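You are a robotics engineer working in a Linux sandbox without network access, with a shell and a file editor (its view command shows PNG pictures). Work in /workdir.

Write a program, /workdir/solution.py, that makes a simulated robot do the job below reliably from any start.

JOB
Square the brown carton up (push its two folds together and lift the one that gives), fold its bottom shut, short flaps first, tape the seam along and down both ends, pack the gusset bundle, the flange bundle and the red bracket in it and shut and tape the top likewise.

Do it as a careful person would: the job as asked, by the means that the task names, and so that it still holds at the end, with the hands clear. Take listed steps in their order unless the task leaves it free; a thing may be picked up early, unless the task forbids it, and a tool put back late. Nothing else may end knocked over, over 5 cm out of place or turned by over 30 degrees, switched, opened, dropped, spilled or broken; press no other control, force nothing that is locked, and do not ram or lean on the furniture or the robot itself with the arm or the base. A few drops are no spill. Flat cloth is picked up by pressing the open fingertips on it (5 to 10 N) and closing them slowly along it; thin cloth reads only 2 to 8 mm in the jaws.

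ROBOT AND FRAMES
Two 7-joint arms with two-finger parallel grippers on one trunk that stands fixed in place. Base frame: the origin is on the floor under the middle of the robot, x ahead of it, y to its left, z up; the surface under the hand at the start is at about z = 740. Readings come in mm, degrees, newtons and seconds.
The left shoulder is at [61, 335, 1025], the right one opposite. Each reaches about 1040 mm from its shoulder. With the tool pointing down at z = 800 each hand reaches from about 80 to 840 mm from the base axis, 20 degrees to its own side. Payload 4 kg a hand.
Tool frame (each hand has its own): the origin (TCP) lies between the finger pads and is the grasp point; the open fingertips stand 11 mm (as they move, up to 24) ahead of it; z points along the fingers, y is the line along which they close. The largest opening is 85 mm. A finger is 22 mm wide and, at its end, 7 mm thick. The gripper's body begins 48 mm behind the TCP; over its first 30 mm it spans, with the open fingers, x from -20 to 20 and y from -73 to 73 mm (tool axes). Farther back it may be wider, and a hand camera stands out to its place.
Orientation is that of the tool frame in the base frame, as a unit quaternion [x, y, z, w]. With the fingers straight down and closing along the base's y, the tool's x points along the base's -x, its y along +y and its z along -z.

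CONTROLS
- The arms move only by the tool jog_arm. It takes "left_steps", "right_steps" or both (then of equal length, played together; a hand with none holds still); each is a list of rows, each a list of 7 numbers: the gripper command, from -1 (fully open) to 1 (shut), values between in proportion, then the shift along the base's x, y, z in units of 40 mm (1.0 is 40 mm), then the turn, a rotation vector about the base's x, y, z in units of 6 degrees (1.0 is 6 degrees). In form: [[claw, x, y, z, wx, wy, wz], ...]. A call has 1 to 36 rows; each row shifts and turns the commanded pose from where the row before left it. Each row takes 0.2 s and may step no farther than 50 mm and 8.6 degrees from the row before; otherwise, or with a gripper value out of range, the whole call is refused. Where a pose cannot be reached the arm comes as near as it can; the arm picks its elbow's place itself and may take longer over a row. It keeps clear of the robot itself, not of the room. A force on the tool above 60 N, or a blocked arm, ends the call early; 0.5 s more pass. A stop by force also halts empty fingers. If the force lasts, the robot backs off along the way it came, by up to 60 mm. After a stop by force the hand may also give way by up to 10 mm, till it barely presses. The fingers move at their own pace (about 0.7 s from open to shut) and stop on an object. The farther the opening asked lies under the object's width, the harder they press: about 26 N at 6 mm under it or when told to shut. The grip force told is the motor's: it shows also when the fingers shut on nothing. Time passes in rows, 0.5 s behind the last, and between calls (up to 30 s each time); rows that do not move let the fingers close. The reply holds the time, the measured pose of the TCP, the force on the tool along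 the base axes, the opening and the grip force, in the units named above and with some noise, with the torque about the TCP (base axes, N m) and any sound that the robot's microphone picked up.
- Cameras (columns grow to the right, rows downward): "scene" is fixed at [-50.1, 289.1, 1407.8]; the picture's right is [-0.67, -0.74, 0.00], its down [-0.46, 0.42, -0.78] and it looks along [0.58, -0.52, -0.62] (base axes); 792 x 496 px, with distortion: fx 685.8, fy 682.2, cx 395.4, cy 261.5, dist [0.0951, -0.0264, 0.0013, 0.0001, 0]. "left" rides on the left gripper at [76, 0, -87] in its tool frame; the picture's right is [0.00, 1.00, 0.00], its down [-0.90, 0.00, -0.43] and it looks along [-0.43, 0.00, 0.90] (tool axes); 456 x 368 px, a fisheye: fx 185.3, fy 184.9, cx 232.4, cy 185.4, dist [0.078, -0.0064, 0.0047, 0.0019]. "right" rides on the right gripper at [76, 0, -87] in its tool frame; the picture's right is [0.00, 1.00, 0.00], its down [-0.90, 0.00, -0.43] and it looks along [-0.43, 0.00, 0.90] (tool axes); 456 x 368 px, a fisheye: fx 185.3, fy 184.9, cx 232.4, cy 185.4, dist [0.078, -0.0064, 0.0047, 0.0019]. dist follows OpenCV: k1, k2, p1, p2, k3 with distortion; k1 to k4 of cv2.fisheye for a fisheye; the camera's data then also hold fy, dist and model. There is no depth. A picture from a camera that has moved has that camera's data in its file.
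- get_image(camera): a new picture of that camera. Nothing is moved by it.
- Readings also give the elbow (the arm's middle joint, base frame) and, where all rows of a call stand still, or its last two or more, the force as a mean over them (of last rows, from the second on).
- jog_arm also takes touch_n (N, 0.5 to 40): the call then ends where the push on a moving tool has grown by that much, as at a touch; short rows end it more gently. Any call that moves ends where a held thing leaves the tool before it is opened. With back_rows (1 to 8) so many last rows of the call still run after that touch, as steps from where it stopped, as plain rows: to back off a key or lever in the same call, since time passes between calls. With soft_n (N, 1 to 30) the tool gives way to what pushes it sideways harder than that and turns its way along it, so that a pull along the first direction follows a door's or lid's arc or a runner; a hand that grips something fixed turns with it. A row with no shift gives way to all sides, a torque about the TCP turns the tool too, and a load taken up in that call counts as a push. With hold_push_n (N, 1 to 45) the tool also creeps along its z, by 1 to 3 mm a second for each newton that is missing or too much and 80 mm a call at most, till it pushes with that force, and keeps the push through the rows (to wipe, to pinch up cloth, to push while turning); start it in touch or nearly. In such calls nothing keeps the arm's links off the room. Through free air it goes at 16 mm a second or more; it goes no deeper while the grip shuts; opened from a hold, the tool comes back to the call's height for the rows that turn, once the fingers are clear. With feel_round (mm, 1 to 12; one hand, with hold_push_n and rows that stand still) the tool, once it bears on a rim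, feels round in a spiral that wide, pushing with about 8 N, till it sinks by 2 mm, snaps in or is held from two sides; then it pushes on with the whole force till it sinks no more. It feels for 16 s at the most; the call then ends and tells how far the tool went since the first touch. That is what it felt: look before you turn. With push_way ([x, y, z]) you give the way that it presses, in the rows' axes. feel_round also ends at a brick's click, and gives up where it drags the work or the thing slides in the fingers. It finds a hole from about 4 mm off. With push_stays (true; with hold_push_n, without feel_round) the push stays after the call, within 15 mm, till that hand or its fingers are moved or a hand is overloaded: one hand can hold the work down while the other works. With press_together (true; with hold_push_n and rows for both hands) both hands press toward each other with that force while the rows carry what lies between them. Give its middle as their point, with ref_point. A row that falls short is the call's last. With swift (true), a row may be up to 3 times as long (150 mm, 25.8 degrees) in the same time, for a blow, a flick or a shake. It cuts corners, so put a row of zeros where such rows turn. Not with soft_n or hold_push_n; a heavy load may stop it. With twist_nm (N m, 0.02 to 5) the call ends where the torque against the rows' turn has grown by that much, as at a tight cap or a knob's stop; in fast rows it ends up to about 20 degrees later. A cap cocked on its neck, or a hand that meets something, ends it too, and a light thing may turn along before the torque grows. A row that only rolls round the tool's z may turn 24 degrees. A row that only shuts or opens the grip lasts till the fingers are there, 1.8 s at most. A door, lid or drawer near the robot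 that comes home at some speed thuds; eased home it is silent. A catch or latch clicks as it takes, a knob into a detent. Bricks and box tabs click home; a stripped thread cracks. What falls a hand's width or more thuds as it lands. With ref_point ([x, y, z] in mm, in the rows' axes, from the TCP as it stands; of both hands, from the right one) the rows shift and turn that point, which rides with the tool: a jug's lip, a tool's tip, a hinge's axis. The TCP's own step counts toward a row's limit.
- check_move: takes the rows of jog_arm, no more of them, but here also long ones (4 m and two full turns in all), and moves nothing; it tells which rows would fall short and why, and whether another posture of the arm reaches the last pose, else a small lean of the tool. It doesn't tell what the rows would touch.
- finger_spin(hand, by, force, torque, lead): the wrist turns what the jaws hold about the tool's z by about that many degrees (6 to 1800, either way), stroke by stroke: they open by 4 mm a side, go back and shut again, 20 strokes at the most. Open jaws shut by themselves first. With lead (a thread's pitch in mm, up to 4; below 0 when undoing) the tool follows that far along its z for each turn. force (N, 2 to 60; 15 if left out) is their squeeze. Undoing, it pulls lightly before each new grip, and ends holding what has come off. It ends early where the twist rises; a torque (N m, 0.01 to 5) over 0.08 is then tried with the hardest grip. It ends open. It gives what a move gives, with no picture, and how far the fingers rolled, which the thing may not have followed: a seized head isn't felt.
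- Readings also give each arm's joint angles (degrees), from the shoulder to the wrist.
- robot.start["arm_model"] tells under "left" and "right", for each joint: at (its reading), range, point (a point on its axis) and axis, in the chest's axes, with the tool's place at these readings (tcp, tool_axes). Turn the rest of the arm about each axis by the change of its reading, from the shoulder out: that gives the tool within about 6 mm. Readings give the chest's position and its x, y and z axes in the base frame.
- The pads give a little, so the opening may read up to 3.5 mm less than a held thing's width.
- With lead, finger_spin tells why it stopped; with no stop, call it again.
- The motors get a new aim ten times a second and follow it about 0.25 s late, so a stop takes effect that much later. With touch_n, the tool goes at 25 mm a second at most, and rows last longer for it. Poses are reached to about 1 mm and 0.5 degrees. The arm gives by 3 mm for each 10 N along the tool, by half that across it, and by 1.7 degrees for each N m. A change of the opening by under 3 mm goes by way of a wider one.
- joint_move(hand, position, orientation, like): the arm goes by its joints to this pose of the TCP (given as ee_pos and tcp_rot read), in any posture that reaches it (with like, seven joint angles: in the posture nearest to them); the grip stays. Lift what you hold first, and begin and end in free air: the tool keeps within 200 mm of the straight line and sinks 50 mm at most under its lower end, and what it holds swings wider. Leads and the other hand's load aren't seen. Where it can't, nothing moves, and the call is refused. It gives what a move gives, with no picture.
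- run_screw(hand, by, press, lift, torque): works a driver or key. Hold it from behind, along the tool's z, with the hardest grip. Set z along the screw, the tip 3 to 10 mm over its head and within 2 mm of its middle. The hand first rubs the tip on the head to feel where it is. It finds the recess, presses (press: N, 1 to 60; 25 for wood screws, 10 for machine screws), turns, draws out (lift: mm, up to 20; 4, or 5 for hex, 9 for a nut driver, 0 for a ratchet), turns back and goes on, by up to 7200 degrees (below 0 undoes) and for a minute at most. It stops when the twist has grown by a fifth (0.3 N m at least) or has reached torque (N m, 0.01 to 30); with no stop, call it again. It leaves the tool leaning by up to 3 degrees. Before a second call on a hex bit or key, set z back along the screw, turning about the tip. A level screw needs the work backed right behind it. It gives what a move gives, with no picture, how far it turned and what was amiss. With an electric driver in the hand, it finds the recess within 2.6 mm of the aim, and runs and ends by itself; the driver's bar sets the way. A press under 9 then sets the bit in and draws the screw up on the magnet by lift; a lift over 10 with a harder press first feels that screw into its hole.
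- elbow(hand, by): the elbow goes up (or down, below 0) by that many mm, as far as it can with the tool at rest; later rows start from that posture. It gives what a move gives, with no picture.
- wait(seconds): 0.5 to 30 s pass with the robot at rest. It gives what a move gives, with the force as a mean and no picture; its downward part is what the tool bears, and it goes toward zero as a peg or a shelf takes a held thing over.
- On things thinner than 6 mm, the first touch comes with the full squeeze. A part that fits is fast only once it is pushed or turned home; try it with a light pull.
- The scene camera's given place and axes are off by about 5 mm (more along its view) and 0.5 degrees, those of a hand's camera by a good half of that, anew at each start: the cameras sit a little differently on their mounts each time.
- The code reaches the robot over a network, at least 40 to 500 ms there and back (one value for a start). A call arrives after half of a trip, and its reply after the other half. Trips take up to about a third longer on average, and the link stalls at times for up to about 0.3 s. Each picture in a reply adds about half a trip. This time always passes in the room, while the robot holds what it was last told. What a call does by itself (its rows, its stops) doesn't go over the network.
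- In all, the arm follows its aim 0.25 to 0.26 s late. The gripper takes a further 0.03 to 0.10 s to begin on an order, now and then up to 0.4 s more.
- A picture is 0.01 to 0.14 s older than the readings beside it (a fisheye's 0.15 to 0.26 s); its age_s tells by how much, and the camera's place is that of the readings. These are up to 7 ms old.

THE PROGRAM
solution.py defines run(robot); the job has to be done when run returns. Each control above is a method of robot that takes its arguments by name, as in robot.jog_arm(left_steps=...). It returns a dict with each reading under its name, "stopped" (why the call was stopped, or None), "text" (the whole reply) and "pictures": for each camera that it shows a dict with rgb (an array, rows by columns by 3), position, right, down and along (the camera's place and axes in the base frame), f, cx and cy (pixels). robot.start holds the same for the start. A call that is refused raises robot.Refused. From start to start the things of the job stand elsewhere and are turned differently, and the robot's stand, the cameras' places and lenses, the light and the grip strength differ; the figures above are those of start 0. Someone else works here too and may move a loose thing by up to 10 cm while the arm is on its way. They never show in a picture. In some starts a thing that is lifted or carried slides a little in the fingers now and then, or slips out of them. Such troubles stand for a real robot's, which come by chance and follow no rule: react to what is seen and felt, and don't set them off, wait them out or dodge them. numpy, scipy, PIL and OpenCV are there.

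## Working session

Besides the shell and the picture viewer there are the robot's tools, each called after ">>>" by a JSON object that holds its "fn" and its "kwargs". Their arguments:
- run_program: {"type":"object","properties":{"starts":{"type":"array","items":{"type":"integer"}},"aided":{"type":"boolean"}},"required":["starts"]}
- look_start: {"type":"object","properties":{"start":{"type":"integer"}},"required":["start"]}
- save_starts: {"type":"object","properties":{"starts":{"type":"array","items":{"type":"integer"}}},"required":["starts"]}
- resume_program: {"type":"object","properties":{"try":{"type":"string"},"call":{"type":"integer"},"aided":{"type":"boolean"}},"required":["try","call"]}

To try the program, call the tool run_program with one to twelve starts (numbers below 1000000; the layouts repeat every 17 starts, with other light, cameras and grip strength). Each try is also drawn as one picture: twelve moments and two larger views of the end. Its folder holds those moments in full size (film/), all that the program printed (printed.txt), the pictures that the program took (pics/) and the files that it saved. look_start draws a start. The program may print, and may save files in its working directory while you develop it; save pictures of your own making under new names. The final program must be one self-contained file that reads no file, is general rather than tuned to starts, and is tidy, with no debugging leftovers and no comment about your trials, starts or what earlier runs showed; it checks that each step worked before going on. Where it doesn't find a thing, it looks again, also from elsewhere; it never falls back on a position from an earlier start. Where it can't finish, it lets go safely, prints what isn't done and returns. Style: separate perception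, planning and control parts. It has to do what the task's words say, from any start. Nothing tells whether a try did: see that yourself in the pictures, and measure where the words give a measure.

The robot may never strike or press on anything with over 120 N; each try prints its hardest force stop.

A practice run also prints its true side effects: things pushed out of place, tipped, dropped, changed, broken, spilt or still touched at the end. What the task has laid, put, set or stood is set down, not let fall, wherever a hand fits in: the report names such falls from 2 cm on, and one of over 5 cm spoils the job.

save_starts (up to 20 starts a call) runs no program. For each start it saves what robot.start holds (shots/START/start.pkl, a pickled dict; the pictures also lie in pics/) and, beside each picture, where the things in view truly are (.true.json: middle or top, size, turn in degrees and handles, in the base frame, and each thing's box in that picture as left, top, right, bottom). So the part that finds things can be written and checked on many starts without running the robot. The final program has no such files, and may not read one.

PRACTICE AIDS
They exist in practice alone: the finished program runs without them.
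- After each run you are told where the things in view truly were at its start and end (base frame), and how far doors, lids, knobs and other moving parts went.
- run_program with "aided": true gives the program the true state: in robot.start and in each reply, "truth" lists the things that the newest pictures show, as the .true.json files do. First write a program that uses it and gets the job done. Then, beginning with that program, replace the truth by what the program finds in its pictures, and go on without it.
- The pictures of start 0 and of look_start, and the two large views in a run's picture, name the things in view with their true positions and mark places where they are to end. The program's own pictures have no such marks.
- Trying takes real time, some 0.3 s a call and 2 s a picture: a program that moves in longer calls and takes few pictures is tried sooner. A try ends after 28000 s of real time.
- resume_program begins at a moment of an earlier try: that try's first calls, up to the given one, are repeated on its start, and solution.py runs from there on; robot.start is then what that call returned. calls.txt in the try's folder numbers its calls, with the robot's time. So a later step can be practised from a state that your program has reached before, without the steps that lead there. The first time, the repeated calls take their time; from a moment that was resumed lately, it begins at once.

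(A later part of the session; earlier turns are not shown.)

```bash
cd /workdir; ls; wc -l src/*.py; cat build.sh; cat src/a_base.py src/b_dims.py src/c_see.py
```

```text
__pycache__
build.sh
cam.py
crop.py
dev.py
kin.py
lay.py
lg.sh
lgs.sh
mont.py
off.py
pics
runs
shots
solution.py
src
st.py
start0
sweep.py
t.py
tp.py
v
  113 src/a_base.py
   15 src/b_dims.py
    4 src/c_see.py
  135 src/d_arm.py
   62 src/e_paths.py
  158 src/f_control.py
    1 src/g_steps.py
   45 src/z_dev.py
  533 total
#!/bin/bash
# build.sh [test file]: final program without an argument, else with the dev tail and the test
cd /workdir
cat src/[a-y]_*.py > solution.py
if [ -n "$1" ]; then cat src/z_dev.py "$1" >> solution.py; fi
python3 -m py_compile solution.py
"""Erect a flat carton, tape its bottom, pack three goods in it, then shut and tape its top.

Parts: geometry helpers and dimensions, perception (pictures to poses), planning (poses to
hand paths and arm postures), control (paths to robot calls) and the steps of the job.
Lengths are in mm, angles in degrees, forces in N; poses are in the robot's base frame.
"""
from collections import namedtuple

import cv2
import numpy as np
from scipy import ndimage, optimize
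from scipy.spatial.transform import Rotation

# =============================================================================================
# Geometry
# =============================================================================================
X, Y, Z = np.eye(3)
HANDS = ("left", "right")
END = {"left": -1, "right": 1}      # the end of the carton's long axis that each hand serves

Pose = namedtuple("Pose", "p R gap", defaults=[None])    # gap: opening asked for, None to keep


class Trouble(Exception):
    """A step of the job did not work."""


def sin(deg):
    return np.sin(np.radians(deg))


def cos(deg):
    return np.cos(np.radians(deg))


def unit(v):
    return np.asarray(v, float) / np.linalg.norm(v)


def heading(deg):
    return np.array([cos(deg), sin(deg), 0.0])


def heading_of(v):
    return np.degrees(np.arctan2(v[1], v[0]))


def nearest_turn(angle, to, period=360):
    """The angle, changed by whole periods to lie as near to `to` as it can."""
    return to + (angle - to + period / 2) % period - period / 2


def rot(axis, deg):
    x, y, z = axis
    k = np.array([[0, -z, y], [z, 0, -x], [-y, x, 0]])
    return np.eye(3) + sin(deg) * k + (1 - cos(deg)) * k @ k


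def turn_between(r0, r1):
    """Rotation vector in degrees that takes the axes r0 to r1."""
    return Rotation.from_matrix(r1 @ r0.T).as_rotvec(degrees=True)


def axes(z, x):
    """Axes with this z, and their x as near to the given one as it can be."""
    z = unit(z)
    x = unit(x - z * (x @ z))
    return np.column_stack([x, np.cross(z, x), z])


def placed(point, R, local, gap=None):
    """Hand pose that puts the tool-frame point `local` at `point`."""
    return Pose(point - R @ np.asarray(local, float), R, gap)


def shifted(pose, by):
    return pose._replace(p=pose.p + by)


def between(a, b, k):
    turn = Rotation.from_rotvec(k * turn_between(a.R, b.R), degrees=True).as_matrix()
    return Pose(a.p + k * (b.p - a.p), turn @ a.R, b.gap)


class Place(namedtuple("Place", "origin yaw")):
    """Where a thing stands: a point of it and the heading of its long axis."""

    @property
    def along(self):
        return heading(self.yaw)

    @property
    def across(self):
        return heading(self.yaw + 90)

    @property
    def R(self):
        return rot(Z, self.yaw)

    def at(self, along=0.0, across=0.0, up=0.0):
        return self.origin + self.R @ [along, across, up]

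    def local(self, point):
        return (point - self.origin) @ self.R

    def moved(self, along=0.0, across=0.0, up=0.0):
        return Place(self.at(along, across, up), self.yaw)

    def agrees(self, other, mm, deg):
        return (np.linalg.norm(self.origin - other.origin) < mm
                and abs(nearest_turn(self.yaw - other.yaw, 0)) < deg)


# =============================================================================================
# Dimensions
# =============================================================================================
BENCH = 740.0
CLEAR_HEIGHT = 1050.0       # hands at this height pass over everything on the bench
FINGER_HALF = 11.0          # half the width of a finger
CLAMP_GAP = 55.0            # opening with which two hands clamp the carton between them

# A squared carton's Place is the middle of its body; its long axis points to the right hand's end.
HALF_LENGTH, HALF_WIDTH = 114.0, 79.0
SHORT_HINGE, LONG_HINGE, TOP = 44.0, 48.0, 50.0     # heights over the middle
FLAP = 76.0
LYING, ON_FLAPS, UPRIGHT = BENCH + HALF_WIDTH, BENCH + LONG_HINGE + FLAP, BENCH + TOP


class View:
    def __init__(self, picture): self.picture = picture
```

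```bash
cd /workdir; cat src/d_arm.py src/e_paths.py
```

```text
# =============================================================================================
# Planning: arm postures
# =============================================================================================
class ArmModel:
    """Kinematics of one arm. It foresees the postures that the arm takes along a path."""

    def __init__(self, start, hand):
        model = start["arm_model"][hand]
        chest, origin = np.array(start["chest axes"]).T, np.array(start["chest position"])
        self.outward = -END[hand]
        self.zero = np.array(model["at"])
        self.low, self.high = np.array(model["range"]).T
        self.points = np.array(model["point"]) @ chest.T + origin
        self.axes = np.array([unit(chest @ axis) for axis in model["axis"]])
        self.tool = Pose(chest @ model["tcp"] + origin, chest @ np.array(model["tool_axes"]).T)
        self.straight, points, joint_axes = self.forward(np.zeros(7))
        self.shoulder = points[1]
        self.upper, self.fore = np.diff(points[[1, 3, 5], 2])
        self.hand_length = self.straight.p[2] - points[5, 2]
        self.signs = np.sign([axis @ (Y if i % 2 else Z) for i, axis in enumerate(joint_axes)])

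    def forward(self, q):
        """Tool pose, and a point on and the axis of each joint."""
        R, shift, points, joint_axes = np.eye(3), np.zeros(3), [], []
        for point, axis, angle in zip(self.points, self.axes, q - self.zero):
            points.append(R @ point + shift)
            joint_axes.append(R @ axis)
            R = R @ rot(axis, angle)
            shift = points[-1] - R @ point
        tool = Pose(R @ self.tool.p + shift, R @ self.tool.R)
        return tool, np.array(points), np.array(joint_axes)

    def wrist(self, pose):
        return pose.p - pose.R[:, 2] * self.hand_length

    def stretch(self, pose):
        return np.linalg.norm(self.wrist(pose) - self.shoulder)

    def elbow_circle(self, wrist):
        """Unit vectors from the shoulder: to the wrist, square to that upward, and outward."""
        line = unit(wrist - self.shoulder)
        up = unit(Z - line * line[2])
        return line, up, self.outward * np.cross(up, line)

    def postures(self, pose, swivel):
        """Joint angles for a pose with the elbow swung outward by `swivel`, wrist either way."""
        wrist, reach = self.wrist(pose), self.stretch(pose)
        line, up, out = self.elbow_circle(wrist)
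        ahead = (self.upper ** 2 - self.fore ** 2 + reach ** 2) / (2 * reach)
        aside = np.sqrt(max(self.upper ** 2 - ahead ** 2, 1.0))
        upper = unit(line * ahead + aside * (cos(swivel) * up + sin(swivel) * out))
        fore = unit(wrist - self.shoulder - upper * self.upper)
        hinge = self.signs[3] * unit(np.cross(upper, fore))
        bend = np.degrees(np.arccos(upper @ fore))
        frames = [np.column_stack([np.cross(hinge, v), hinge, v]) for v in (upper, fore)]

        def euler(R, sign):
            a, b, c = Rotation.from_matrix(R).as_euler("ZYZ", degrees=True)
            return [a, b, c] if sign > 0 else [a + 180, -b, c + 180]

        for way in (1, -1):
            q = [*euler(frames[0], self.signs[1]), self.signs[3] * bend,
                 *euler(frames[1].T @ pose.R @ self.straight.R.T, way * self.signs[5])]
            yield self.follow(nearest_turn(np.array(q) * self.signs, 0), pose)[0]

    def follow(self, q, pose):
        """The least joint motion that reaches a nearby pose; also the joints' points."""
        for _ in range(3):
            tool, points, joint_axes = self.forward(q)
            error = np.r_[(pose.p - tool.p) / 300, np.radians(turn_between(tool.R, pose.R))]
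            if np.linalg.norm(error) < 2e-3:
                break
            J = np.vstack([np.cross(joint_axes, tool.p - points).T / 300, joint_axes.T])
            q = q + np.degrees(J.T @ np.linalg.solve(J @ J.T + 1e-4 * np.eye(6), error))
        return q, points

    def ease(self, q, path):
        """The least room, in degrees, to joint limits and to awkward elbows along a path."""
        room, before = np.inf, path[0]
        for goal in path:
            count = max(np.linalg.norm(goal.p - before.p) / 35,
                        np.linalg.norm(turn_between(before.R, goal.R)) / 8)
            for k in np.linspace(0, 1, int(count) + 2)[1:]:
                pose = between(before, goal, k)
                q, points = self.follow(q, pose)
                _, up, out = self.elbow_circle(points[5])
                elbow = points[3] - self.shoulder
                swivel = np.degrees(np.arctan2(elbow @ out, elbow @ up))
                limits = np.minimum(q - self.low, self.high - q) * [.5, 1, .3, 1.5, .3, 1, .5]
                room = min(room, limits.min(), (swivel + 40) / 2, (95 - swivel) / 2,
                           np.hypot(q[1], 4) if abs(q[1]) < 15 else np.inf,
                           (self.upper + self.fore - 3 - self.stretch(pose)) / 2)
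                if room < -10:
                    return room
            before = goal
        return room

    def best_posture(self, path):
        """The posture at the path's first pose that leaves most room along it, and that room."""
        tried = [(self.ease(q, path), q) for swivel in (20, 35, 5, 50, -10, 65)
                 for q in self.postures(path[0], swivel)]
        room, q = max(tried, key=lambda item: min(item[0], 25))
        return q, room

    def raised(self, pose):
        """The pose at a clear height, drawn toward the shoulder till the arm is not stretched."""
        pose = shifted(pose, Z * max(0.0, CLEAR_HEIGHT - pose.p[2]))
        for _ in range(40):
            if self.stretch(pose) > 685:
                pose = shifted(pose, 10 * unit((self.shoulder - self.wrist(pose)) * [1, 1, 0]))
        return pose

    def flight(self, q, start, goal):
        """Free-air path. The hand twists the long way round where the short way has no room."""
        def split(R):
            axis = np.cross(-Z, R[:, 2])
            size = np.linalg.norm(axis)
            swing = Rotation.from_rotvec(axis / max(size, 1e-9) * np.arctan2(size, -R[2, 2]))
            return swing.as_rotvec(degrees=True), heading_of(swing.inv().apply(R[:, 0]))

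        def path(twist):
            count = int(max(abs(twist), np.linalg.norm(swing1 - swing0)) / 16)
            return [Pose(start.p + k * (goal.p - start.p),
                         Rotation.from_rotvec(swing0 + k * (swing1 - swing0), True).as_matrix()
                         @ axes(-Z, heading(twist0 + k * twist)), goal.gap)
                    for k in np.linspace(0, 1, count + 2)[1:]]

        (swing0, twist0), (swing1, twist1) = split(start.R), split(goal.R)
        short = nearest_turn(twist1 - twist0, 0)
        if abs(short) < 45:
            return path(short)
        ways = [path(short), path(short - 360 * np.sign(short))]
        return max(ways, key=lambda way: min(self.ease(q, [start] + way), 8))


# =============================================================================================
# Planning: hand poses
# =============================================================================================
def both_hands(pose_of, *args, **options):
    return {hand: pose_of(hand, *args, **options) for hand in HANDS}


def in_turn(steps):
    """[{hand: pose}, ...] as {hand: [poses]}."""
    return {hand: [step[hand] for step in steps] for hand in steps[0]}


def leaning(hand, carton, lean):
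    """Fingers down, camera toward this hand's end of the carton, wrist leant that way."""
    outward = END[hand] * carton.along
    return axes(-outward * sin(lean) - Z * cos(lean), outward)


def clamp_from_side(hand, carton, half, roll, tilt):
    """Open fingertips on an end wall, `half` from the carton's middle, the hand behind them.

    At roll 0 the camera hangs below the hand; at 90 it faces the robot. Tilt takes the wrist
    away from the camera's side.
    """
    outward = END[hand] * carton.along
    back = rot(-carton.along, roll) @ Z
    edge = FINGER_HALF * np.sign(tilt)
    R = axes(-outward * cos(tilt) - back * sin(tilt), -back)
    return placed(carton.origin + outward * half + back * edge, R, [-edge, 0, 21], CLAMP_GAP)


def clamp_from_above(hand, carton, half, up):
    """Open fingers flat against an end wall, pointing down."""
    return placed(carton.at(END[hand] * half, 0, up), leaning(hand, carton, 8),
                  [-FINGER_HALF, 0, 21], CLAMP_GAP)


def on_short_flap(hand, carton, angle, off=0.0, lean=25):
    """Shut fingertips on the outer face of this hand's short flap, folded in by `angle`."""
    outward, R = END[hand] * carton.along, leaning(hand, carton, lean)
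    normal = outward * cos(angle) + Z * sin(angle)
    point = (carton.at(END[hand] * (HALF_LENGTH - 2), 0, SHORT_HINGE)
             + 55 * (Z * cos(angle) - outward * sin(angle)) + normal * (2 + off))
    return placed(point, R, [-FINGER_HALF * np.sign(normal @ R[:, 0]), 0, 24], 0)


def on_long_flap(hand, carton, angle, off=0.0):
    """Shut fingertips on a long flap: the left hand has the near one, the right the far one."""
    outward, R = END[hand] * carton.across, leaning(hand, carton, 45)
    normal = outward * cos(angle) + Z * sin(angle)
    point = (carton.at(0, END[hand] * (HALF_WIDTH - 2), LONG_HINGE)
             + 58 * (Z * cos(angle) - outward * sin(angle)) + normal * (2 + off))
    return placed(point, R, [FINGER_HALF, -7 * np.sign(outward @ R[:, 1]), 24], 0)


def holding_down(carton, along, up):
    """Open left hand with a fingertip on each long flap, `up` over the shut carton's top."""
    way = heading(carton.yaw + 45)
    R = axes(way * sin(50) - Z * cos(50), Z)
    return placed(carton.at(along, 0, TOP + up), R, [-FINGER_HALF, 0, 21], 85.0)
```

```bash
cd /workdir; cat src/f_control.py src/z_dev.py; cat lg.sh off.py
```

```text
# =============================================================================================
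# Control
# =============================================================================================
ROW_TIME, ROW_SHIFT, ROW_TURN, MOST_ROWS = 0.2, 40.0, 6.0, 36
FULL_GAP = 85.0


class Arms:
    """Turns hand paths into robot calls and keeps track of where the hands were told to be."""

    def __init__(self, robot):
        self.robot = robot
        self.reading = robot.start
        self.model = {hand: ArmModel(robot.start, hand) for hand in HANDS}
        self.aim = {hand: self.pose(hand)._replace(gap=FULL_GAP) for hand in HANDS}
        self.heard = ""

    # ---- readings
    def pose(self, hand):
        return Pose(np.array(self.reading[hand + "_ee_pos"]),
                    Rotation.from_quat(self.reading[hand + "_tcp_rot"]).as_matrix())

    def force(self, hand):
        return np.array(self.reading[hand + "_force"])

    def joints(self, hand):
        return np.array(self.reading[hand + "_joint angles"])

    def gap(self, hand):
        return self.reading[hand + "_opening"]

    def squeeze(self, hand):
        return self.reading[hand + "_gripper_force"]

    def view(self, camera):
        return View(self.robot.get_image(camera=camera)["pictures"][camera])

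    def note(self, reading):
        self.reading = reading
        self.heard += " " + str(reading.get("heard") or "")

    def wait(self, seconds):
        for part in np.diff(np.linspace(0, seconds, int(np.ceil(seconds / 30)) + 1)):
            self.note(self.robot.wait(seconds=float(part)))

    def take_aim_from_readings(self, *hands):
        for hand in hands:
            self.aim[hand] = self.pose(hand)._replace(gap=self.aim[hand].gap)

    # ---- motion
    def rows(self, paths, speed, turn, rest):
        """Rows that play the hands' paths together, and the aims that they end at."""
        aim, rows = {hand: self.aim[hand] for hand in paths}, {hand: [] for hand in paths}
        for goals in zip(*paths.values()):
            steps = {hand: (goal.p - aim[hand].p, turn_between(aim[hand].R, goal.R))
                     for hand, goal in zip(paths, goals)}
            time = max(max(np.linalg.norm(shift) / speed, np.linalg.norm(spin) / turn)
                       for shift, spin in steps.values())
            count = max(1, int(np.ceil(time / ROW_TIME - 1e-6)))
            for hand, goal in zip(paths, goals):
                aim[hand] = goal._replace(gap=aim[hand].gap if goal.gap is None else goal.gap)
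                shift, spin = steps[hand]
                row = [1 - 2 * aim[hand].gap / FULL_GAP,
                       *(shift / count / ROW_SHIFT), *(spin / count / ROW_TURN)]
                rows[hand] += [[float(v) for v in row]] * count
        for hand in paths:
            rows[hand] += [rows[hand][-1][:1] + [0.0] * 6] * rest
        return rows, aim

    def move(self, paths, speed=100, turn=25, rest=3, touch=None):
        """Play paths {hand: pose or poses}. Returns why the robot stopped early, or None."""
        paths = {hand: [path] if isinstance(path, Pose) else path for hand, path in paths.items()}
        rows, aim = self.rows(paths, speed, turn, rest)
        options = {"touch_n": float(touch)} if touch else {}
        for first in range(0, len(next(iter(rows.values()))), MOST_ROWS):
            steps = {hand + "_steps": rows[hand][first:first + MOST_ROWS] for hand in rows}
            self.note(self.robot.jog_arm(**steps, **options))
            if self.reading["stopped"]:
                break
        self.aim.update(aim)
        if self.reading["stopped"]:
            self.take_aim_from_readings(*HANDS)
        elif "out of reach" in self.reading["text"]:
            self.take_aim_from_readings(*paths)
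            return "out of reach"
        return self.reading["stopped"]

    def play(self, paths, **options):
        """Play paths that must run to their end."""
        stop = self.move(paths, **options)
        if stop:
            raise Trouble(f"a hand was stopped ({stop})")

    def fly(self, goals, speed=220, turn=40, rest=3):
        flights = {hand: self.model[hand].flight(self.joints(hand), self.aim[hand], goal)
                   for hand, goal in goals.items()}
        count = max(map(len, flights.values()))
        return self.move({hand: resampled(self.aim[hand], flight, count)
                          for hand, flight in flights.items()}, speed, turn, rest)

    def go(self, goals, **options):
        """Take hands through free air to {hand: pose}, and make sure that they get there."""
        for _ in range(4):
            stop = self.fly(goals, **options)
            if stop and "limit" in stop:
                raise Trouble(f"a hand met something on its way ({stop})")
            off = [hand for hand, goal in goals.items()
                   if np.linalg.norm(self.pose(hand).p - goal.p) > 4
                   or np.linalg.norm(turn_between(self.pose(hand).R, goal.R)) > 1.2]
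            if not off:
                return
            self.take_aim_from_readings(*off)
        raise Trouble(f"the {off[0]} hand cannot get to where it is needed")

    def grip(self, hand, gap, rest=4):
        self.move({hand: self.aim[hand]._replace(gap=gap)}, rest=rest)

    def rise(self, *hands):
        """Lift hands to where they pass over everything on the bench."""
        goals = {hand: self.model[hand].raised(self.aim[hand]) for hand in hands
                 if self.aim[hand].p[2] < CLEAR_HEIGHT - 20}
        if goals:
            self.move(goals, speed=220, rest=0)

    def prepare(self, paths):
        """Take hands over the top to the first of {hand: poses}, in postures that suit them all."""
        self.rise(*paths)
        highs = {hand: self.model[hand].raised(path[0]) for hand, path in paths.items()}
        for hand, path in paths.items():
            model, q, aim = self.model[hand], self.joints(hand), self.aim[hand]
            room = model.ease(q, [aim, *model.flight(q, aim, highs[hand]), *path])
            if room < 10:
                posture, best = model.best_posture([highs[hand], *path])
                if best > room + 2:
                    self.change_posture(hand, highs[hand], posture)
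        self.fly(highs, rest=0)
        self.go({hand: path[0] for hand, path in paths.items()})

    def change_posture(self, hand, pose, like):
        try:
            self.note(self.robot.joint_move(
                hand=hand, position=pose.p.tolist(), like=like.tolist(),
                orientation=Rotation.from_matrix(pose.R).as_quat().tolist()))
        except self.robot.Refused:
            return
        self.aim[hand] = pose._replace(gap=self.aim[hand].gap)
        if self.reading["stopped"]:
            self.take_aim_from_readings(*HANDS)


def resampled(start, path, count):
    """The path from `start` as `count` evenly spread poses."""
    poses = [start] + path
    marks = np.linspace(0, len(path), count + 1)[1:]
    firsts = np.minimum(marks.astype(int), len(path) - 1)
    return [between(poses[i], poses[i + 1], mark - i) for i, mark in zip(firsts, marks)]



# ======================================= DEV ==================================================
import pickle, os, glob, sys, traceback
np.set_printoptions(precision=1, suppress=True, linewidth=200)
_LOG = open('log.txt', 'a')
def log(*a): print(*a, file=_LOG, flush=True)
class Spy:
    def __init__(s, robot, n=0):
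        s.r = robot; s.Refused = robot.Refused; s.start = dict(robot.start); s.n = n; s.T = {}; s.arms = None; s.quiet = False; s.fresh = []
        if 'arm_model' not in s.start: s.start['arm_model'] = pickle.load(open('/workdir/shots/0/start.pkl', 'rb'))['arm_model']
        s.truth(s.start); os.makedirs('st', exist_ok=True)
    def truth(s, r):
        if r.get('truth'): s.fresh = []
        for t in r.get('truth') or []: k = t['name'].replace('brown carton ', ''); s.T[k] = t; s.fresh.append(k)
    def __getattr__(s, name):
        def call(**kw):
            if s.arms: pickle.dump(({h: tuple(a) for h, a in s.arms.aim.items()}, s.T), open(f'st/{s.n}.pkl', 'wb'))
            try: r = getattr(s.r, name)(**kw)
            except s.Refused as e: log('REFUSED', name, e); raise
            s.n += 1; s.truth(r)
            if name == 'get_image': log(f'[{s.n}] pic', kw['camera']); return r
            who = sys._getframe(1)
            while who.f_back and who.f_code.co_name in ('move', 'play', 'go', 'grip', 'wait', 'prepare', 'rise', 'change_posture', 'fly'): last = who.f_code.co_name; who = who.f_back
            hs = [h for h in HANDS if h + '_steps' in kw or kw.get('hand') == h] or HANDS
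            msg = f"[{s.n}] {who.f_code.co_name}{'' if name=='jog_arm' else ' '+name} {r['t']:.0f}s"
            for h in hs: msg += f" | {h[0]} {np.array(r[h+'_ee_pos']).round().astype(int)} F{np.array(r[h+'_force'])} g{r[h+'_opening']:.0f}/{r[h+'_gripper_force']:.0f} q{np.array(r[h+'_joint angles']).round().astype(int)}"
            head = ' / '.join(l for l in r['text'].split('\n') if l and not l.startswith(('t: ', 'left_', 'right_', 'chest', 'truth', 'left joints', 'right joints', 'stops so far')))[:110]
            log(' '.join(msg.split()).replace('[ ', '['), head)
            return r
        return call
def begin(robot, run=None, n=0):
    spy = Spy(robot, n); arms = Arms(spy); spy.arms = arms
    if run:
        d = glob.glob(f'/workdir/runs/{run:03d}_*')[0]
        try:
            st = pickle.load(open(f'{d}/st/{n}.pkl', 'rb'))
            if len(st) == 2: arms.aim = {h: Pose(*a) for h, a in st[0].items()}; spy.T = {**st[1], **spy.T}
            else: spy.T = {**st[2], **spy.T}
        except FileNotFoundError: log('no state')
    return spy, arms
def true_carton(spy, like=-90):
    l, r = [np.array(spy.T[k + ' wall']['centre'], float) for k in ('left', 'right')]
    return Place((l + r) / 2, nearest_turn(heading_of(r - l), like, 180))
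def flaps(spy, end):
    log('    ', {k[:5] + k[-6:-4]: spy.T[k]['now'] for k in spy.fresh if 'now' in spy.T[k] and (end in k or 'left wall' in k)}, [(spy.T[k]['centre'], spy.T[k]['yaw'], spy.T[k]['tilt']) for k in spy.fresh if k == 'brown carton'])
#!/bin/bash
# lg.sh [run] [width]
d=$(ls -d /workdir/runs/${1:-}* | tail -1)
cut -c1-${2:-230} $d/log.txt
tail -${3:-6} $d/printed.txt
import pickle,time,glob
exec(''.join(open(f).read() for f in sorted(glob.glob('/workdir/src/[a-y]_*.py'))))
np.set_printoptions(precision=1,suppress=True,linewidth=200)
def start(n): return pickle.load(open(f'/workdir/shots/{n}/start.pkl','rb'))
M={h:ArmModel(start(10),h) for h in HANDS}
def trace(m,q,path):
    Q=[q]; b=path[0]
    for g in path:
        for k in np.linspace(0,1,int(max(np.linalg.norm(g.p-b.p)/35,np.linalg.norm(turn_between(b.R,g.R))/8))+2)[1:]: q,_=m.follow(q,between(b,g,k)); Q.append(q)
        b=g
    return np.array(Q)
def report(paths):
    for h,path in paths.items():
        q,room=M[h].best_posture(path); Q=trace(M[h],q,path); print(h,round(room,1),'q0',q.round(),'\n   min',Q.min(0).round(),'max',Q.max(0).round(),'D',round(min(map(M[h].stretch,path))),round(max(map(M[h].stretch,path))))
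```

```bash
cd /workdir; cat dev.py | head -150; echo ------; cat st.py
```

```text
import numpy as np, json, os, sys
from scipy.spatial.transform import Rotation as Rot
np.set_printoptions(precision=1,suppress=True,linewidth=200)
X,Y,Z=np.eye(3)
LOG=None
def log(*a):
    global LOG
    if LOG is None: LOG=open('log.txt','a')
    print(*a,file=LOG,flush=True)
def unit(v):
    v=np.asarray(v,float); return v/np.linalg.norm(v)
def frame(z,x):
    z=unit(z); x=np.asarray(x,float); x=unit(x-z*(x@z)); return np.column_stack([x,np.cross(z,x),z])
def rot(axis,deg): return Rot.from_rotvec(unit(axis)*np.radians(deg)).as_matrix()
def heading(deg): return np.array([np.cos(np.radians(deg)),np.sin(np.radians(deg)),0])
def opening(mm): return float(np.clip(1-2*mm/85,-1,1))
class Ctl:
    def __init__(s,robot):
        s.r=robot; s.last=robot.start; s.n=0; s.mem={}; s.strict=True
        s.grip={h:(1.0 if s.last[h+'_gripper_force']>5 else opening(s.last[h+'_opening'])) for h in ('left','right')}
        s.cmd={h:s.pose(h) for h in ('left','right')}; s.T={}; s.note(s.last)
    def note(s,r):
        if 'heard' in r.get('text',''): log('      SOUND',[l for l in r['text'].split('\n') if 'heard' in l],{k:v for k,v in r.items() if 'heard' in k or 'sound' in k})
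        for t in r.get('truth',[]): s.T[t['name'].replace('brown carton ','')]=t
    def pose(s,h):
        return np.array(s.last[h+'_ee_pos']),Rot.from_quat(s.last[h+'_tcp_rot']).as_matrix()
    def force(s,h): return np.array(s.last[h+'_force'])
    def rows(s,paths,speed,turn):
        hs=list(paths); out={h:[] for h in hs}; cur={h:(*s.cmd[h],s.grip[h]) for h in hs}
        for k in range(len(paths[hs[0]])):
            seg={}; n=1
            for h in hs:
                w=paths[h][k]; p0,R0,g0=cur[h]
                p=p0 if w[0] is None else np.asarray(w[0],float); R=R0 if len(w)<2 or w[1] is None else w[1]; g=w[2] if len(w)>2 else g0
                d=p-p0; rv=np.degrees(Rot.from_matrix(R@R0.T).as_rotvec()); seg[h]=(d,rv,g); cur[h]=(p,R,g)
                n=int(max(n,np.ceil(np.linalg.norm(d)/(speed*.2)-1e-6),np.ceil(np.linalg.norm(rv)/(turn*.2)-1e-6)))
            for h in hs:
                d,rv,g=seg[h]; out[h]+=[[float(v) for v in (g,*(d/n/40),*(rv/n/6))]]*n
        return out,cur
    def go(s,left=None,right=None,speed=200,turn=40,tag='',hold=0,**kw):
        paths={h:(p if isinstance(p,list) else [p]) for h,p in (('left',left),('right',right)) if p is not None}
        out,cur=s.rows(paths,speed,turn)
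        for h in out: out[h]+= [[cur[h][2],0,0,0,0,0,0]]*hold
        n=len(next(iter(out.values())))
        for i in range(0,n,36):
            s.last=s.r.jog_arm(**{h+'_steps':out[h][i:i+36] for h in out},**kw); s.n+=1; s.note(s.last)
            if s.last['stopped']: break
        for h in out:
            s.grip[h]=cur[h][2]; s.cmd[h]=cur[h][:2]
        msg=f"[{s.n}] {tag} t={s.last['t']}"
        for h in out:
            p,R=s.pose(h); e=p-cur[h][0]; er=np.degrees(Rot.from_matrix(R@cur[h][1].T).magnitude())
            msg+=f" | {h[0]} p={p} e={e} er={er:.1f} F={s.force(h)} M={s.last[h+'_torque']} op={s.last[h+'_opening']} gf={s.last[h+'_gripper_force']}"
            if s.last['stopped'] or 'hold_push_n' in kw or 'soft_n' in kw or np.linalg.norm(e)>35 or er>8: s.cmd[h]=(p,R); msg+=' RESYNC'
        head=' / '.join(l for l in s.last['text'].split('\n') if l and not l.startswith(('t: ','left_','right_','chest','truth','left joints','right joints','heard')))[:300]; extra=[]
        log(msg, s.last['stopped'] or '', head, *extra); s.save()
        if s.strict and ('short' in head or (s.last['stopped'] and 'touch_n' not in kw and 'left the tool' not in str(s.last['stopped']))): raise RuntimeError('stopped')
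        return s.last
    def to(s,**kw):
        '''free-air move, corrected from the measured pose'''
        for k in range(3):
            s.go(**dict(kw,hold=3)); bad=False
            for h in ('left','right'):
                if h in kw:
                    w=kw[h][-1] if isinstance(kw[h],list) else kw[h]; kw[h]=w; p,R=s.pose(h)
                    if np.linalg.norm(p-w[0])>3.5: s.cmd[h]=(p,R); bad=True
            if not bad: return
    def elbow(s,h,by):
        s.last=s.r.elbow(hand=h,by=by); s.n+=1; s.note(s.last); log(f"[{s.n}] elbow",h,s.last[h+'_elbow'],s.joints(h),s.pose(h)[0]-s.cmd[h][0]); s.save()
    def wait(s,t=0.5):
        s.last=s.r.wait(seconds=t); s.n+=1; s.note(s.last)
        log(f"[{s.n}] wait F l={s.force('left')} r={s.force('right')} M l={s.last['left_torque']} r={s.last['right_torque']} p l={s.pose('left')[0]} r={s.pose('right')[0]}")
    def pic(s,cam):
        r=s.r.get_image(camera=cam); s.n+=1; s.note(r); s.fresh=[t['name'] for t in r.get('truth',[])]; return r['pictures'][cam]
    def save(s):
        import pickle
        os.makedirs('st',exist_ok=True); pickle.dump((s.cmd,s.grip,s.T,s.n,s.mem),open(f'st/{s.n}.pkl','wb'))
    def restore(s,run,n):
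        import pickle,glob
        d=glob.glob(f'/workdir/runs/{run:03d}_*')[0]
        k=max(int(f[:-4]) for f in os.listdir(d+'/st') if int(f[:-4])<=n)
        s.cmd,s.grip,s.T,_,s.mem=pickle.load(open(f'{d}/st/{k}.pkl','rb')); s.n=n; s.note(s.last)
    def joints(s,h): return np.array(s.last[h+'_joint angles'])
    def angles(s):
        log('   ',{k:t['now'] for k,t in s.T.items() if 'now' in t and t['name'] in s.fresh}, {k:v for k,v in s.T.get('brown carton',{}).items() if k in('centre','yaw','tilt')})
def cam_pose(cam,at,up):
    al=unit(np.array(at,float)-cam); dn=-np.array(up,float); dn=unit(dn-al*(dn@al)); rt=np.cross(dn,al)
    C=np.column_stack([rt,dn,al]); Ct=np.column_stack([[0,1,0],unit([-.903,0,-.43]),unit([-.43,0,.903])])
    R=C@Ct.T; return np.array(cam)-R@np.array([76,0,-87.]),R

from kin import Arm
def posture(arm,h,p,R,seed=None):
    """natural joint posture: elbow up and slightly out"""
    side=1 if h=='left' else -1
    w=p-R[:,2]*309.5; sh=arm.pt[1]; az=np.degrees(np.arctan2(w[1]-sh[1],w[0]-sh[0]))
    best=None
    for j7 in (-120,0,120):
      for j5 in (-100,0,100):
        q0=[-side*az,30,0,80,j5,70,j7]
        q,e=arm.ik(p,R,q0)
        if e>2e-3: continue
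        _,_,P,_=arm.fk(q)
        m=np.minimum(q-arm.rng[:,0],arm.rng[:,1]-q)
        cost=np.sum(np.maximum(0,35-m)**2)/100+(1450-P[3,2])/50+abs(q[4])/60+(5 if q[5]<0 else 0)
        if best is None or cost<best[0]: best=(cost,q)
    return None if best is None else best[1]
def jmove(c,h,p,R,like=None,tag=''):
    p=np.asarray(p,float)
    if like is None: like=posture(c.arm[h],h,p,R)
    kw={} if like is None else dict(like=[float(v) for v in like])
    c.last=c.r.joint_move(hand=h,position=[float(v) for v in p],orientation=[float(v) for v in Rot.from_matrix(R).as_quat()],**kw); c.n+=1; c.note(c.last)
    c.cmd[h]=(p,R); log(f"[{c.n}] jmove {tag} t={c.last['t']} {h} e={c.pose(h)[0]-p} like={like} q={c.joints(h)}",c.last['stopped'] or ''); c.save()
def setup(robot):
    import pickle
    c=Ctl(robot); st=robot.start if 'arm_model' in robot.start else pickle.load(open('/workdir/shots/0/start.pkl','rb'))
    c.arm={h:Arm(st,h) for h in ('left','right')}
    c.fresh=[t['name'] for t in robot.start.get('truth',[])]
    return c
def state(c):
    t={x['name'].replace('brown carton ',''):x for x in c.last.get('truth',[])}
    log('    ',{k:x['now'] for k,x in t.items() if 'now' in x},{k:v for k,v in t.get('brown carton',{}).items() if k in('centre','yaw','tilt')})

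def tcp(pt,R,local): return np.asarray(pt,float)-R@np.array(local,float)
ROLLER=np.array([141.5,-50.5,0])
def gun_grasp(beta=45,x=-55,z=4):
    b=np.radians(beta); R=frame([np.sin(b),0,-np.cos(b)],[np.cos(b),0,np.sin(b)]); return np.array([x,-17.5,z]),R
def gun_pose(P,alpha,s,G):
    a=np.radians(alpha); Xg=-(np.cos(a)*s+np.sin(a)*Z); Zg=np.cross(Z,s); Rg=np.column_stack([Xg,np.cross(Zg,Xg),Zg])
    return np.asarray(P,float)+Rg@(G[0]-ROLLER),Rg@G[1]
------
from dev import *
def square(c):
    b=c.T['inside']; cx=heading(b['yaw']); cy=np.cross(Z,cx); o=np.array(b['top'],float)+42*cy; o[2]=740
    W=lambda x,y,z:o+cx*x+cy*y+Z*z
    g=opening(30); RL=frame(-Z,-cx); RR=frame(-Z,cx); Lc=[-11,0,23]; Rc=[-11,0,14]
    jmove(c,'left',tcp(W(-125,0,150),RL,Lc),RL)
    jmove(c,'right',tcp(W(275,0,150),RR,Rc),RR)
    c.go(left=(tcp(W(-120,0,25),RL,Lc),RL,g),right=(tcp(W(270,0,35),RR,Rc),RR,g),hold=3)
    c.go(left=(tcp(W(-118,0,1.5),RL,Lc),),right=(tcp(W(268,0,10.5),RR,Rc),),speed=50,hold=2)
    def L(pre,lean): R=rot(cy,-lean)@RL; return (tcp(W(-110+pre,0,1.5+22*np.sin(np.radians(lean))),R,Lc),R)
    def Rr(a,pre,lean,dz=0):
        t=np.radians(a); R=rot(cy,-lean)@RR; p=W(110+150*np.cos(t),0,5+150*np.sin(t)+dz); d=unit(p-W(-110,0,5))
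        return (tcp(p-d*pre,R,Rc),R)
    c.go(left=L(18,0),right=Rr(2,13,0),speed=25,hold=2,tag='press'); state(c)
    c.go(left=[L(18,0),L(12,0),L(8,0)],right=[Rr(6,13,0),Rr(10,9,0),Rr(20,5,0)],speed=40,hold=2,tag='lift'); state(c)
    for a,ll,rl in [(30,5,5),(45,10,15),(60,15,25),(75,20,30),(90,30,35),(100,35,40),(115,40,45),(130,50,50)]:
        c.go(left=L(3,ll),right=Rr(a,0,rl),speed=60,hold=2,tag=f'a={a}'); state(c)
    p,R=c.cmd['right']
    c.go(right=(p+(Z+cx*.3)*48,),speed=30,hold=2); state(c)
    c.go(right=(p+Z*100,),left=(c.cmd['left'][0]+Z*100-cx*30,)); c.pic('scene'); state(c)
def side_hand(h,o,cx,roll,tilt,half):
    """hand pressing an end wall; roll 0: camera down, 90: camera toward the robot, -90: away; tilt>0: back of the hand away from the camera side"""
    s=1 if h=='right' else -1
    up=rot(-cx,roll)@Z; t=np.radians(tilt)
    R=frame(-s*cx*np.cos(t)-up*np.sin(t),-up)
    e=11*np.sign(tilt)
    return tcp(o+s*cx*half+up*e,R,[-e,0,21]),R
def both(o,cx,roll,tilt,half,g=55): return {h:(*side_hand(h,np.array(o,float),cx,roll,tilt,half),opening(g)) for h in('left','right')}
def parts(c,*keys):
    for k,v in c.T.items():
        if any(q in k for q in keys) and 'pivot' in v: log(k,v['centre'],v['pivot'],v['axis'],v['now'])
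def standing(c):
    l,r=[np.array(c.T[k+' wall']['centre']) for k in('left','right')]
    cx=r-l; cx[2]=0; return (l+r)/2,unit(cx)
def lean_hand(h,cx,lean):
    s=1 if h=='right' else -1; t=np.radians(lean)
    return frame(-s*cx*np.sin(t)-Z*np.cos(t),s*cx)
def short_pose(h,o,cx,a,r=55,lean=25,out=0):
    s=1 if h=='right' else -1; t=np.radians(a); R=lean_hand(h,cx,lean)
    n=s*cx*np.cos(t)+Z*np.sin(t)
    p=o+s*cx*112+Z*44+r*(-s*cx*np.sin(t)+Z*np.cos(t))+n*(2+out)
    return tcp(p,R,[-11 if n@R[:,0]>0 else 11,0,24]),R,1
def long_pose(h,o,cx,a,r=58,lean=45,out=0,along=0):
    cy=np.cross(Z,cx); s=1 if h=='right' else -1; t=np.radians(a); R=lean_hand(h,cx,lean)
    n=s*cy*np.cos(t)+Z*np.sin(t)
    p=o+s*cy*77+Z*48+r*(-s*cy*np.sin(t)+Z*np.cos(t))+n*(2+out)+s*cx*along
    return tcp(p,R,[11,-7*np.sign(s*cy@R[:,1]),24]),R,1
H=('left','right')
def flaps(c,end='bottom'):
    log('    ',{x['name'][13:18]+x['name'][-9:-8]:x['now'] for x in c.last.get('truth',[]) if 'now' in x and (end in x['name'] or 'left wall' in x['name'])},[(x['centre'],x['yaw'],x['tilt']) for x in c.last.get('truth',[]) if x['name']=='brown carton'])
def gun_at(o,Rg,G): return o+Rg@G[0],Rg@G[1]
def take_gun(c,x=-116,beta=80,light=21,pitch=50):
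    g=c.T['red tape gun']; o=np.array(g['centre'],float); Rg=rot(Z,g['yaw'])
    p,R=gun_at(o,Rg,gun_grasp(10,x,2))
    jmove(c,'right',p+Z*200,R)
    c.go(right=(p+Z*60,R,opening(50)),hold=2); c.pic('right')
    c.go(right=(p,R),speed=60,hold=2)
    c.go(right=(p,R,opening(light)),hold=4,tag='grip'); c.pic('right')
    tip=np.array([152,-50,-29.]); T=o+Rg@tip
    n=pitch//10
    for k in range(1,n+1):
        a=k*10; Ra=Rg@rot(Y,a)
        c.go(right=gun_at(T-Ra@tip,Ra,gun_grasp(10+(beta-10)*k/n,x,2)),speed=80,turn=25,hold=2,tag='pivot'); log(c.T['red tape gun']['tilt'],c.T['red tape gun']['centre'])
    p,R=c.cmd['right']
    c.go(right=(p,R,1),hold=4,tag='tight'); c.pic('right'); log(c.T['red tape gun'],c.joints('right'))
def hold_pose(o,cx,along,across,dz,g,az=45,lean=50):
    cy=np.cross(Z,cx); d=cx*np.cos(np.radians(az))+cy*np.sin(np.radians(az)); t=np.radians(lean)
    R=frame(d*np.sin(t)-Z*np.cos(t),Z)
    return tcp(o+cx*along+cy*across+Z*(50+dz),R,[-11,0,21 if g>30 else 24]),R,opening(g)
def grasp_truth(c):
    g=c.T['red tape gun']; p,R=c.pose('right'); o=R.T@(np.array(g['centre'])-p); h=R.T@(np.array(g['handles'][0])-p)
    d=o-h; b=np.degrees(np.arctan2(d[2],d[0])); _,Rg=gun_grasp(b); G=(-Rg@o,Rg); log('beta',round(b,1),'grip at',G[0]); return G
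def roller(c,G):
    p,R=c.pose('right'); return p+R@G[1].T@(ROLLER-G[0])
def end_hands(o,cx,half,z,lean=8,g=55):
    out={}
    for h,s in (('left',-1),('right',1)):
        R=lean_hand(h,cx,lean); out[h]=(tcp(o+s*cx*half+Z*z,R,[-11,0,21]),R,opening(g))
    return out
def stack(L): return {h:[w[h] for w in L] for h in L[0]}
def turn_carton(c,o,th0,o1,th1):
    cx=heading(th0)
    c.to(**end_hands(o,cx,128,15))
    c.go(**end_hands(o,cx,111,15),speed=30,hold=3,tag='squeeze')
    n=6
    c.go(**stack([end_hands(o+(o1-o)*k/n,heading(th0+(th1-th0)*k/n),111,16) for k in range(1,n+1)]),speed=60,turn=20,hold=3,tag='turn'); log(c.joints('left'),c.joints('right'))
    cx=heading(th1)
    c.go(**end_hands(o1,cx,128,15),speed=40,hold=2); c.to(**end_hands(o1,cx,128,15)); c.to(**end_hands(o1,cx,125,130))
def take_gun(c,x=-48,b0=20,b1=50,med=20):
    g=c.T['red tape gun']; o=np.array(g['centre'],float); Rg=rot(Z,g['yaw'])
    p,R=gun_at(o,Rg,gun_grasp(b0,x,4))
    c.to(right=(p+Z*220,R,opening(45))); c.to(right=(p-R[:,2]*60,R)); c.go(right=(p,R),speed=60,hold=2); log(c.joints('right'))
    c.go(right=(p,R,opening(med)),hold=4,tag='grip'); grasp_truth(c)
    tip=np.array([152,-50,-29.]); T=o+Rg@tip
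    for k in (10,20,30,38):
        Ra=Rg@rot(Y,k); c.go(right=(gun_at(T-Ra@tip,Ra,gun_grasp(b0,x,4))[0],R),speed=60,hold=2,tag='droop'); grasp_truth(c)
    c.go(right=(None,None,1),hold=4,tag='tight'); c.pic('right'); G=grasp_truth(c); log(c.joints('right'))
    return G
def swing_twist(R):
    z=R[:,2]; ax=np.cross(-Z,z); a=np.arctan2(np.linalg.norm(ax),-z[2]); sw=ax/(np.linalg.norm(ax)+1e-12)*a
    x=Rot.from_rotvec(-sw).apply(R[:,0]); return sw,np.degrees(np.arctan2(x[1],x[0]))
def from_st(sw,tw): return Rot.from_rotvec(sw).as_matrix()@frame(-Z,heading(tw))
def near(a,b): return b+(a-b+180)%360-180
def fly_path(c,h,p,R,g=None,n=12,lift=0):
    side=1 if h=='left' else -1; p0,R0=c.cmd[h]; q=c.joints(h)
    az=lambda p,R:np.degrees(np.arctan2(*(p-R[:,2]*309-[60,335*side,0])[1::-1]))
    s0,t0=swing_twist(R0); s1,t1=swing_twist(R)
    t0=near(t0,az(p0,R0)-side*(q[6]+q[4]*np.cos(np.radians(q[5])))*.7); t1=near(t1,az(p,R))
    log('   fly',h,round(t0),round(t1),q)
    g=c.grip[h] if g is None else g
    return [(p0+(p-p0)*k+Z*lift*np.sin(np.pi*k),from_st(s0+(s1-s0)*k,t0+(t1-t0)*k),g) for k in np.linspace(0,1,n+1)[1:]]
def fly(c,**kw):
    c.to(**{h:fly_path(c,h,*w) for h,w in kw.items()},speed=240,turn=42)
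```

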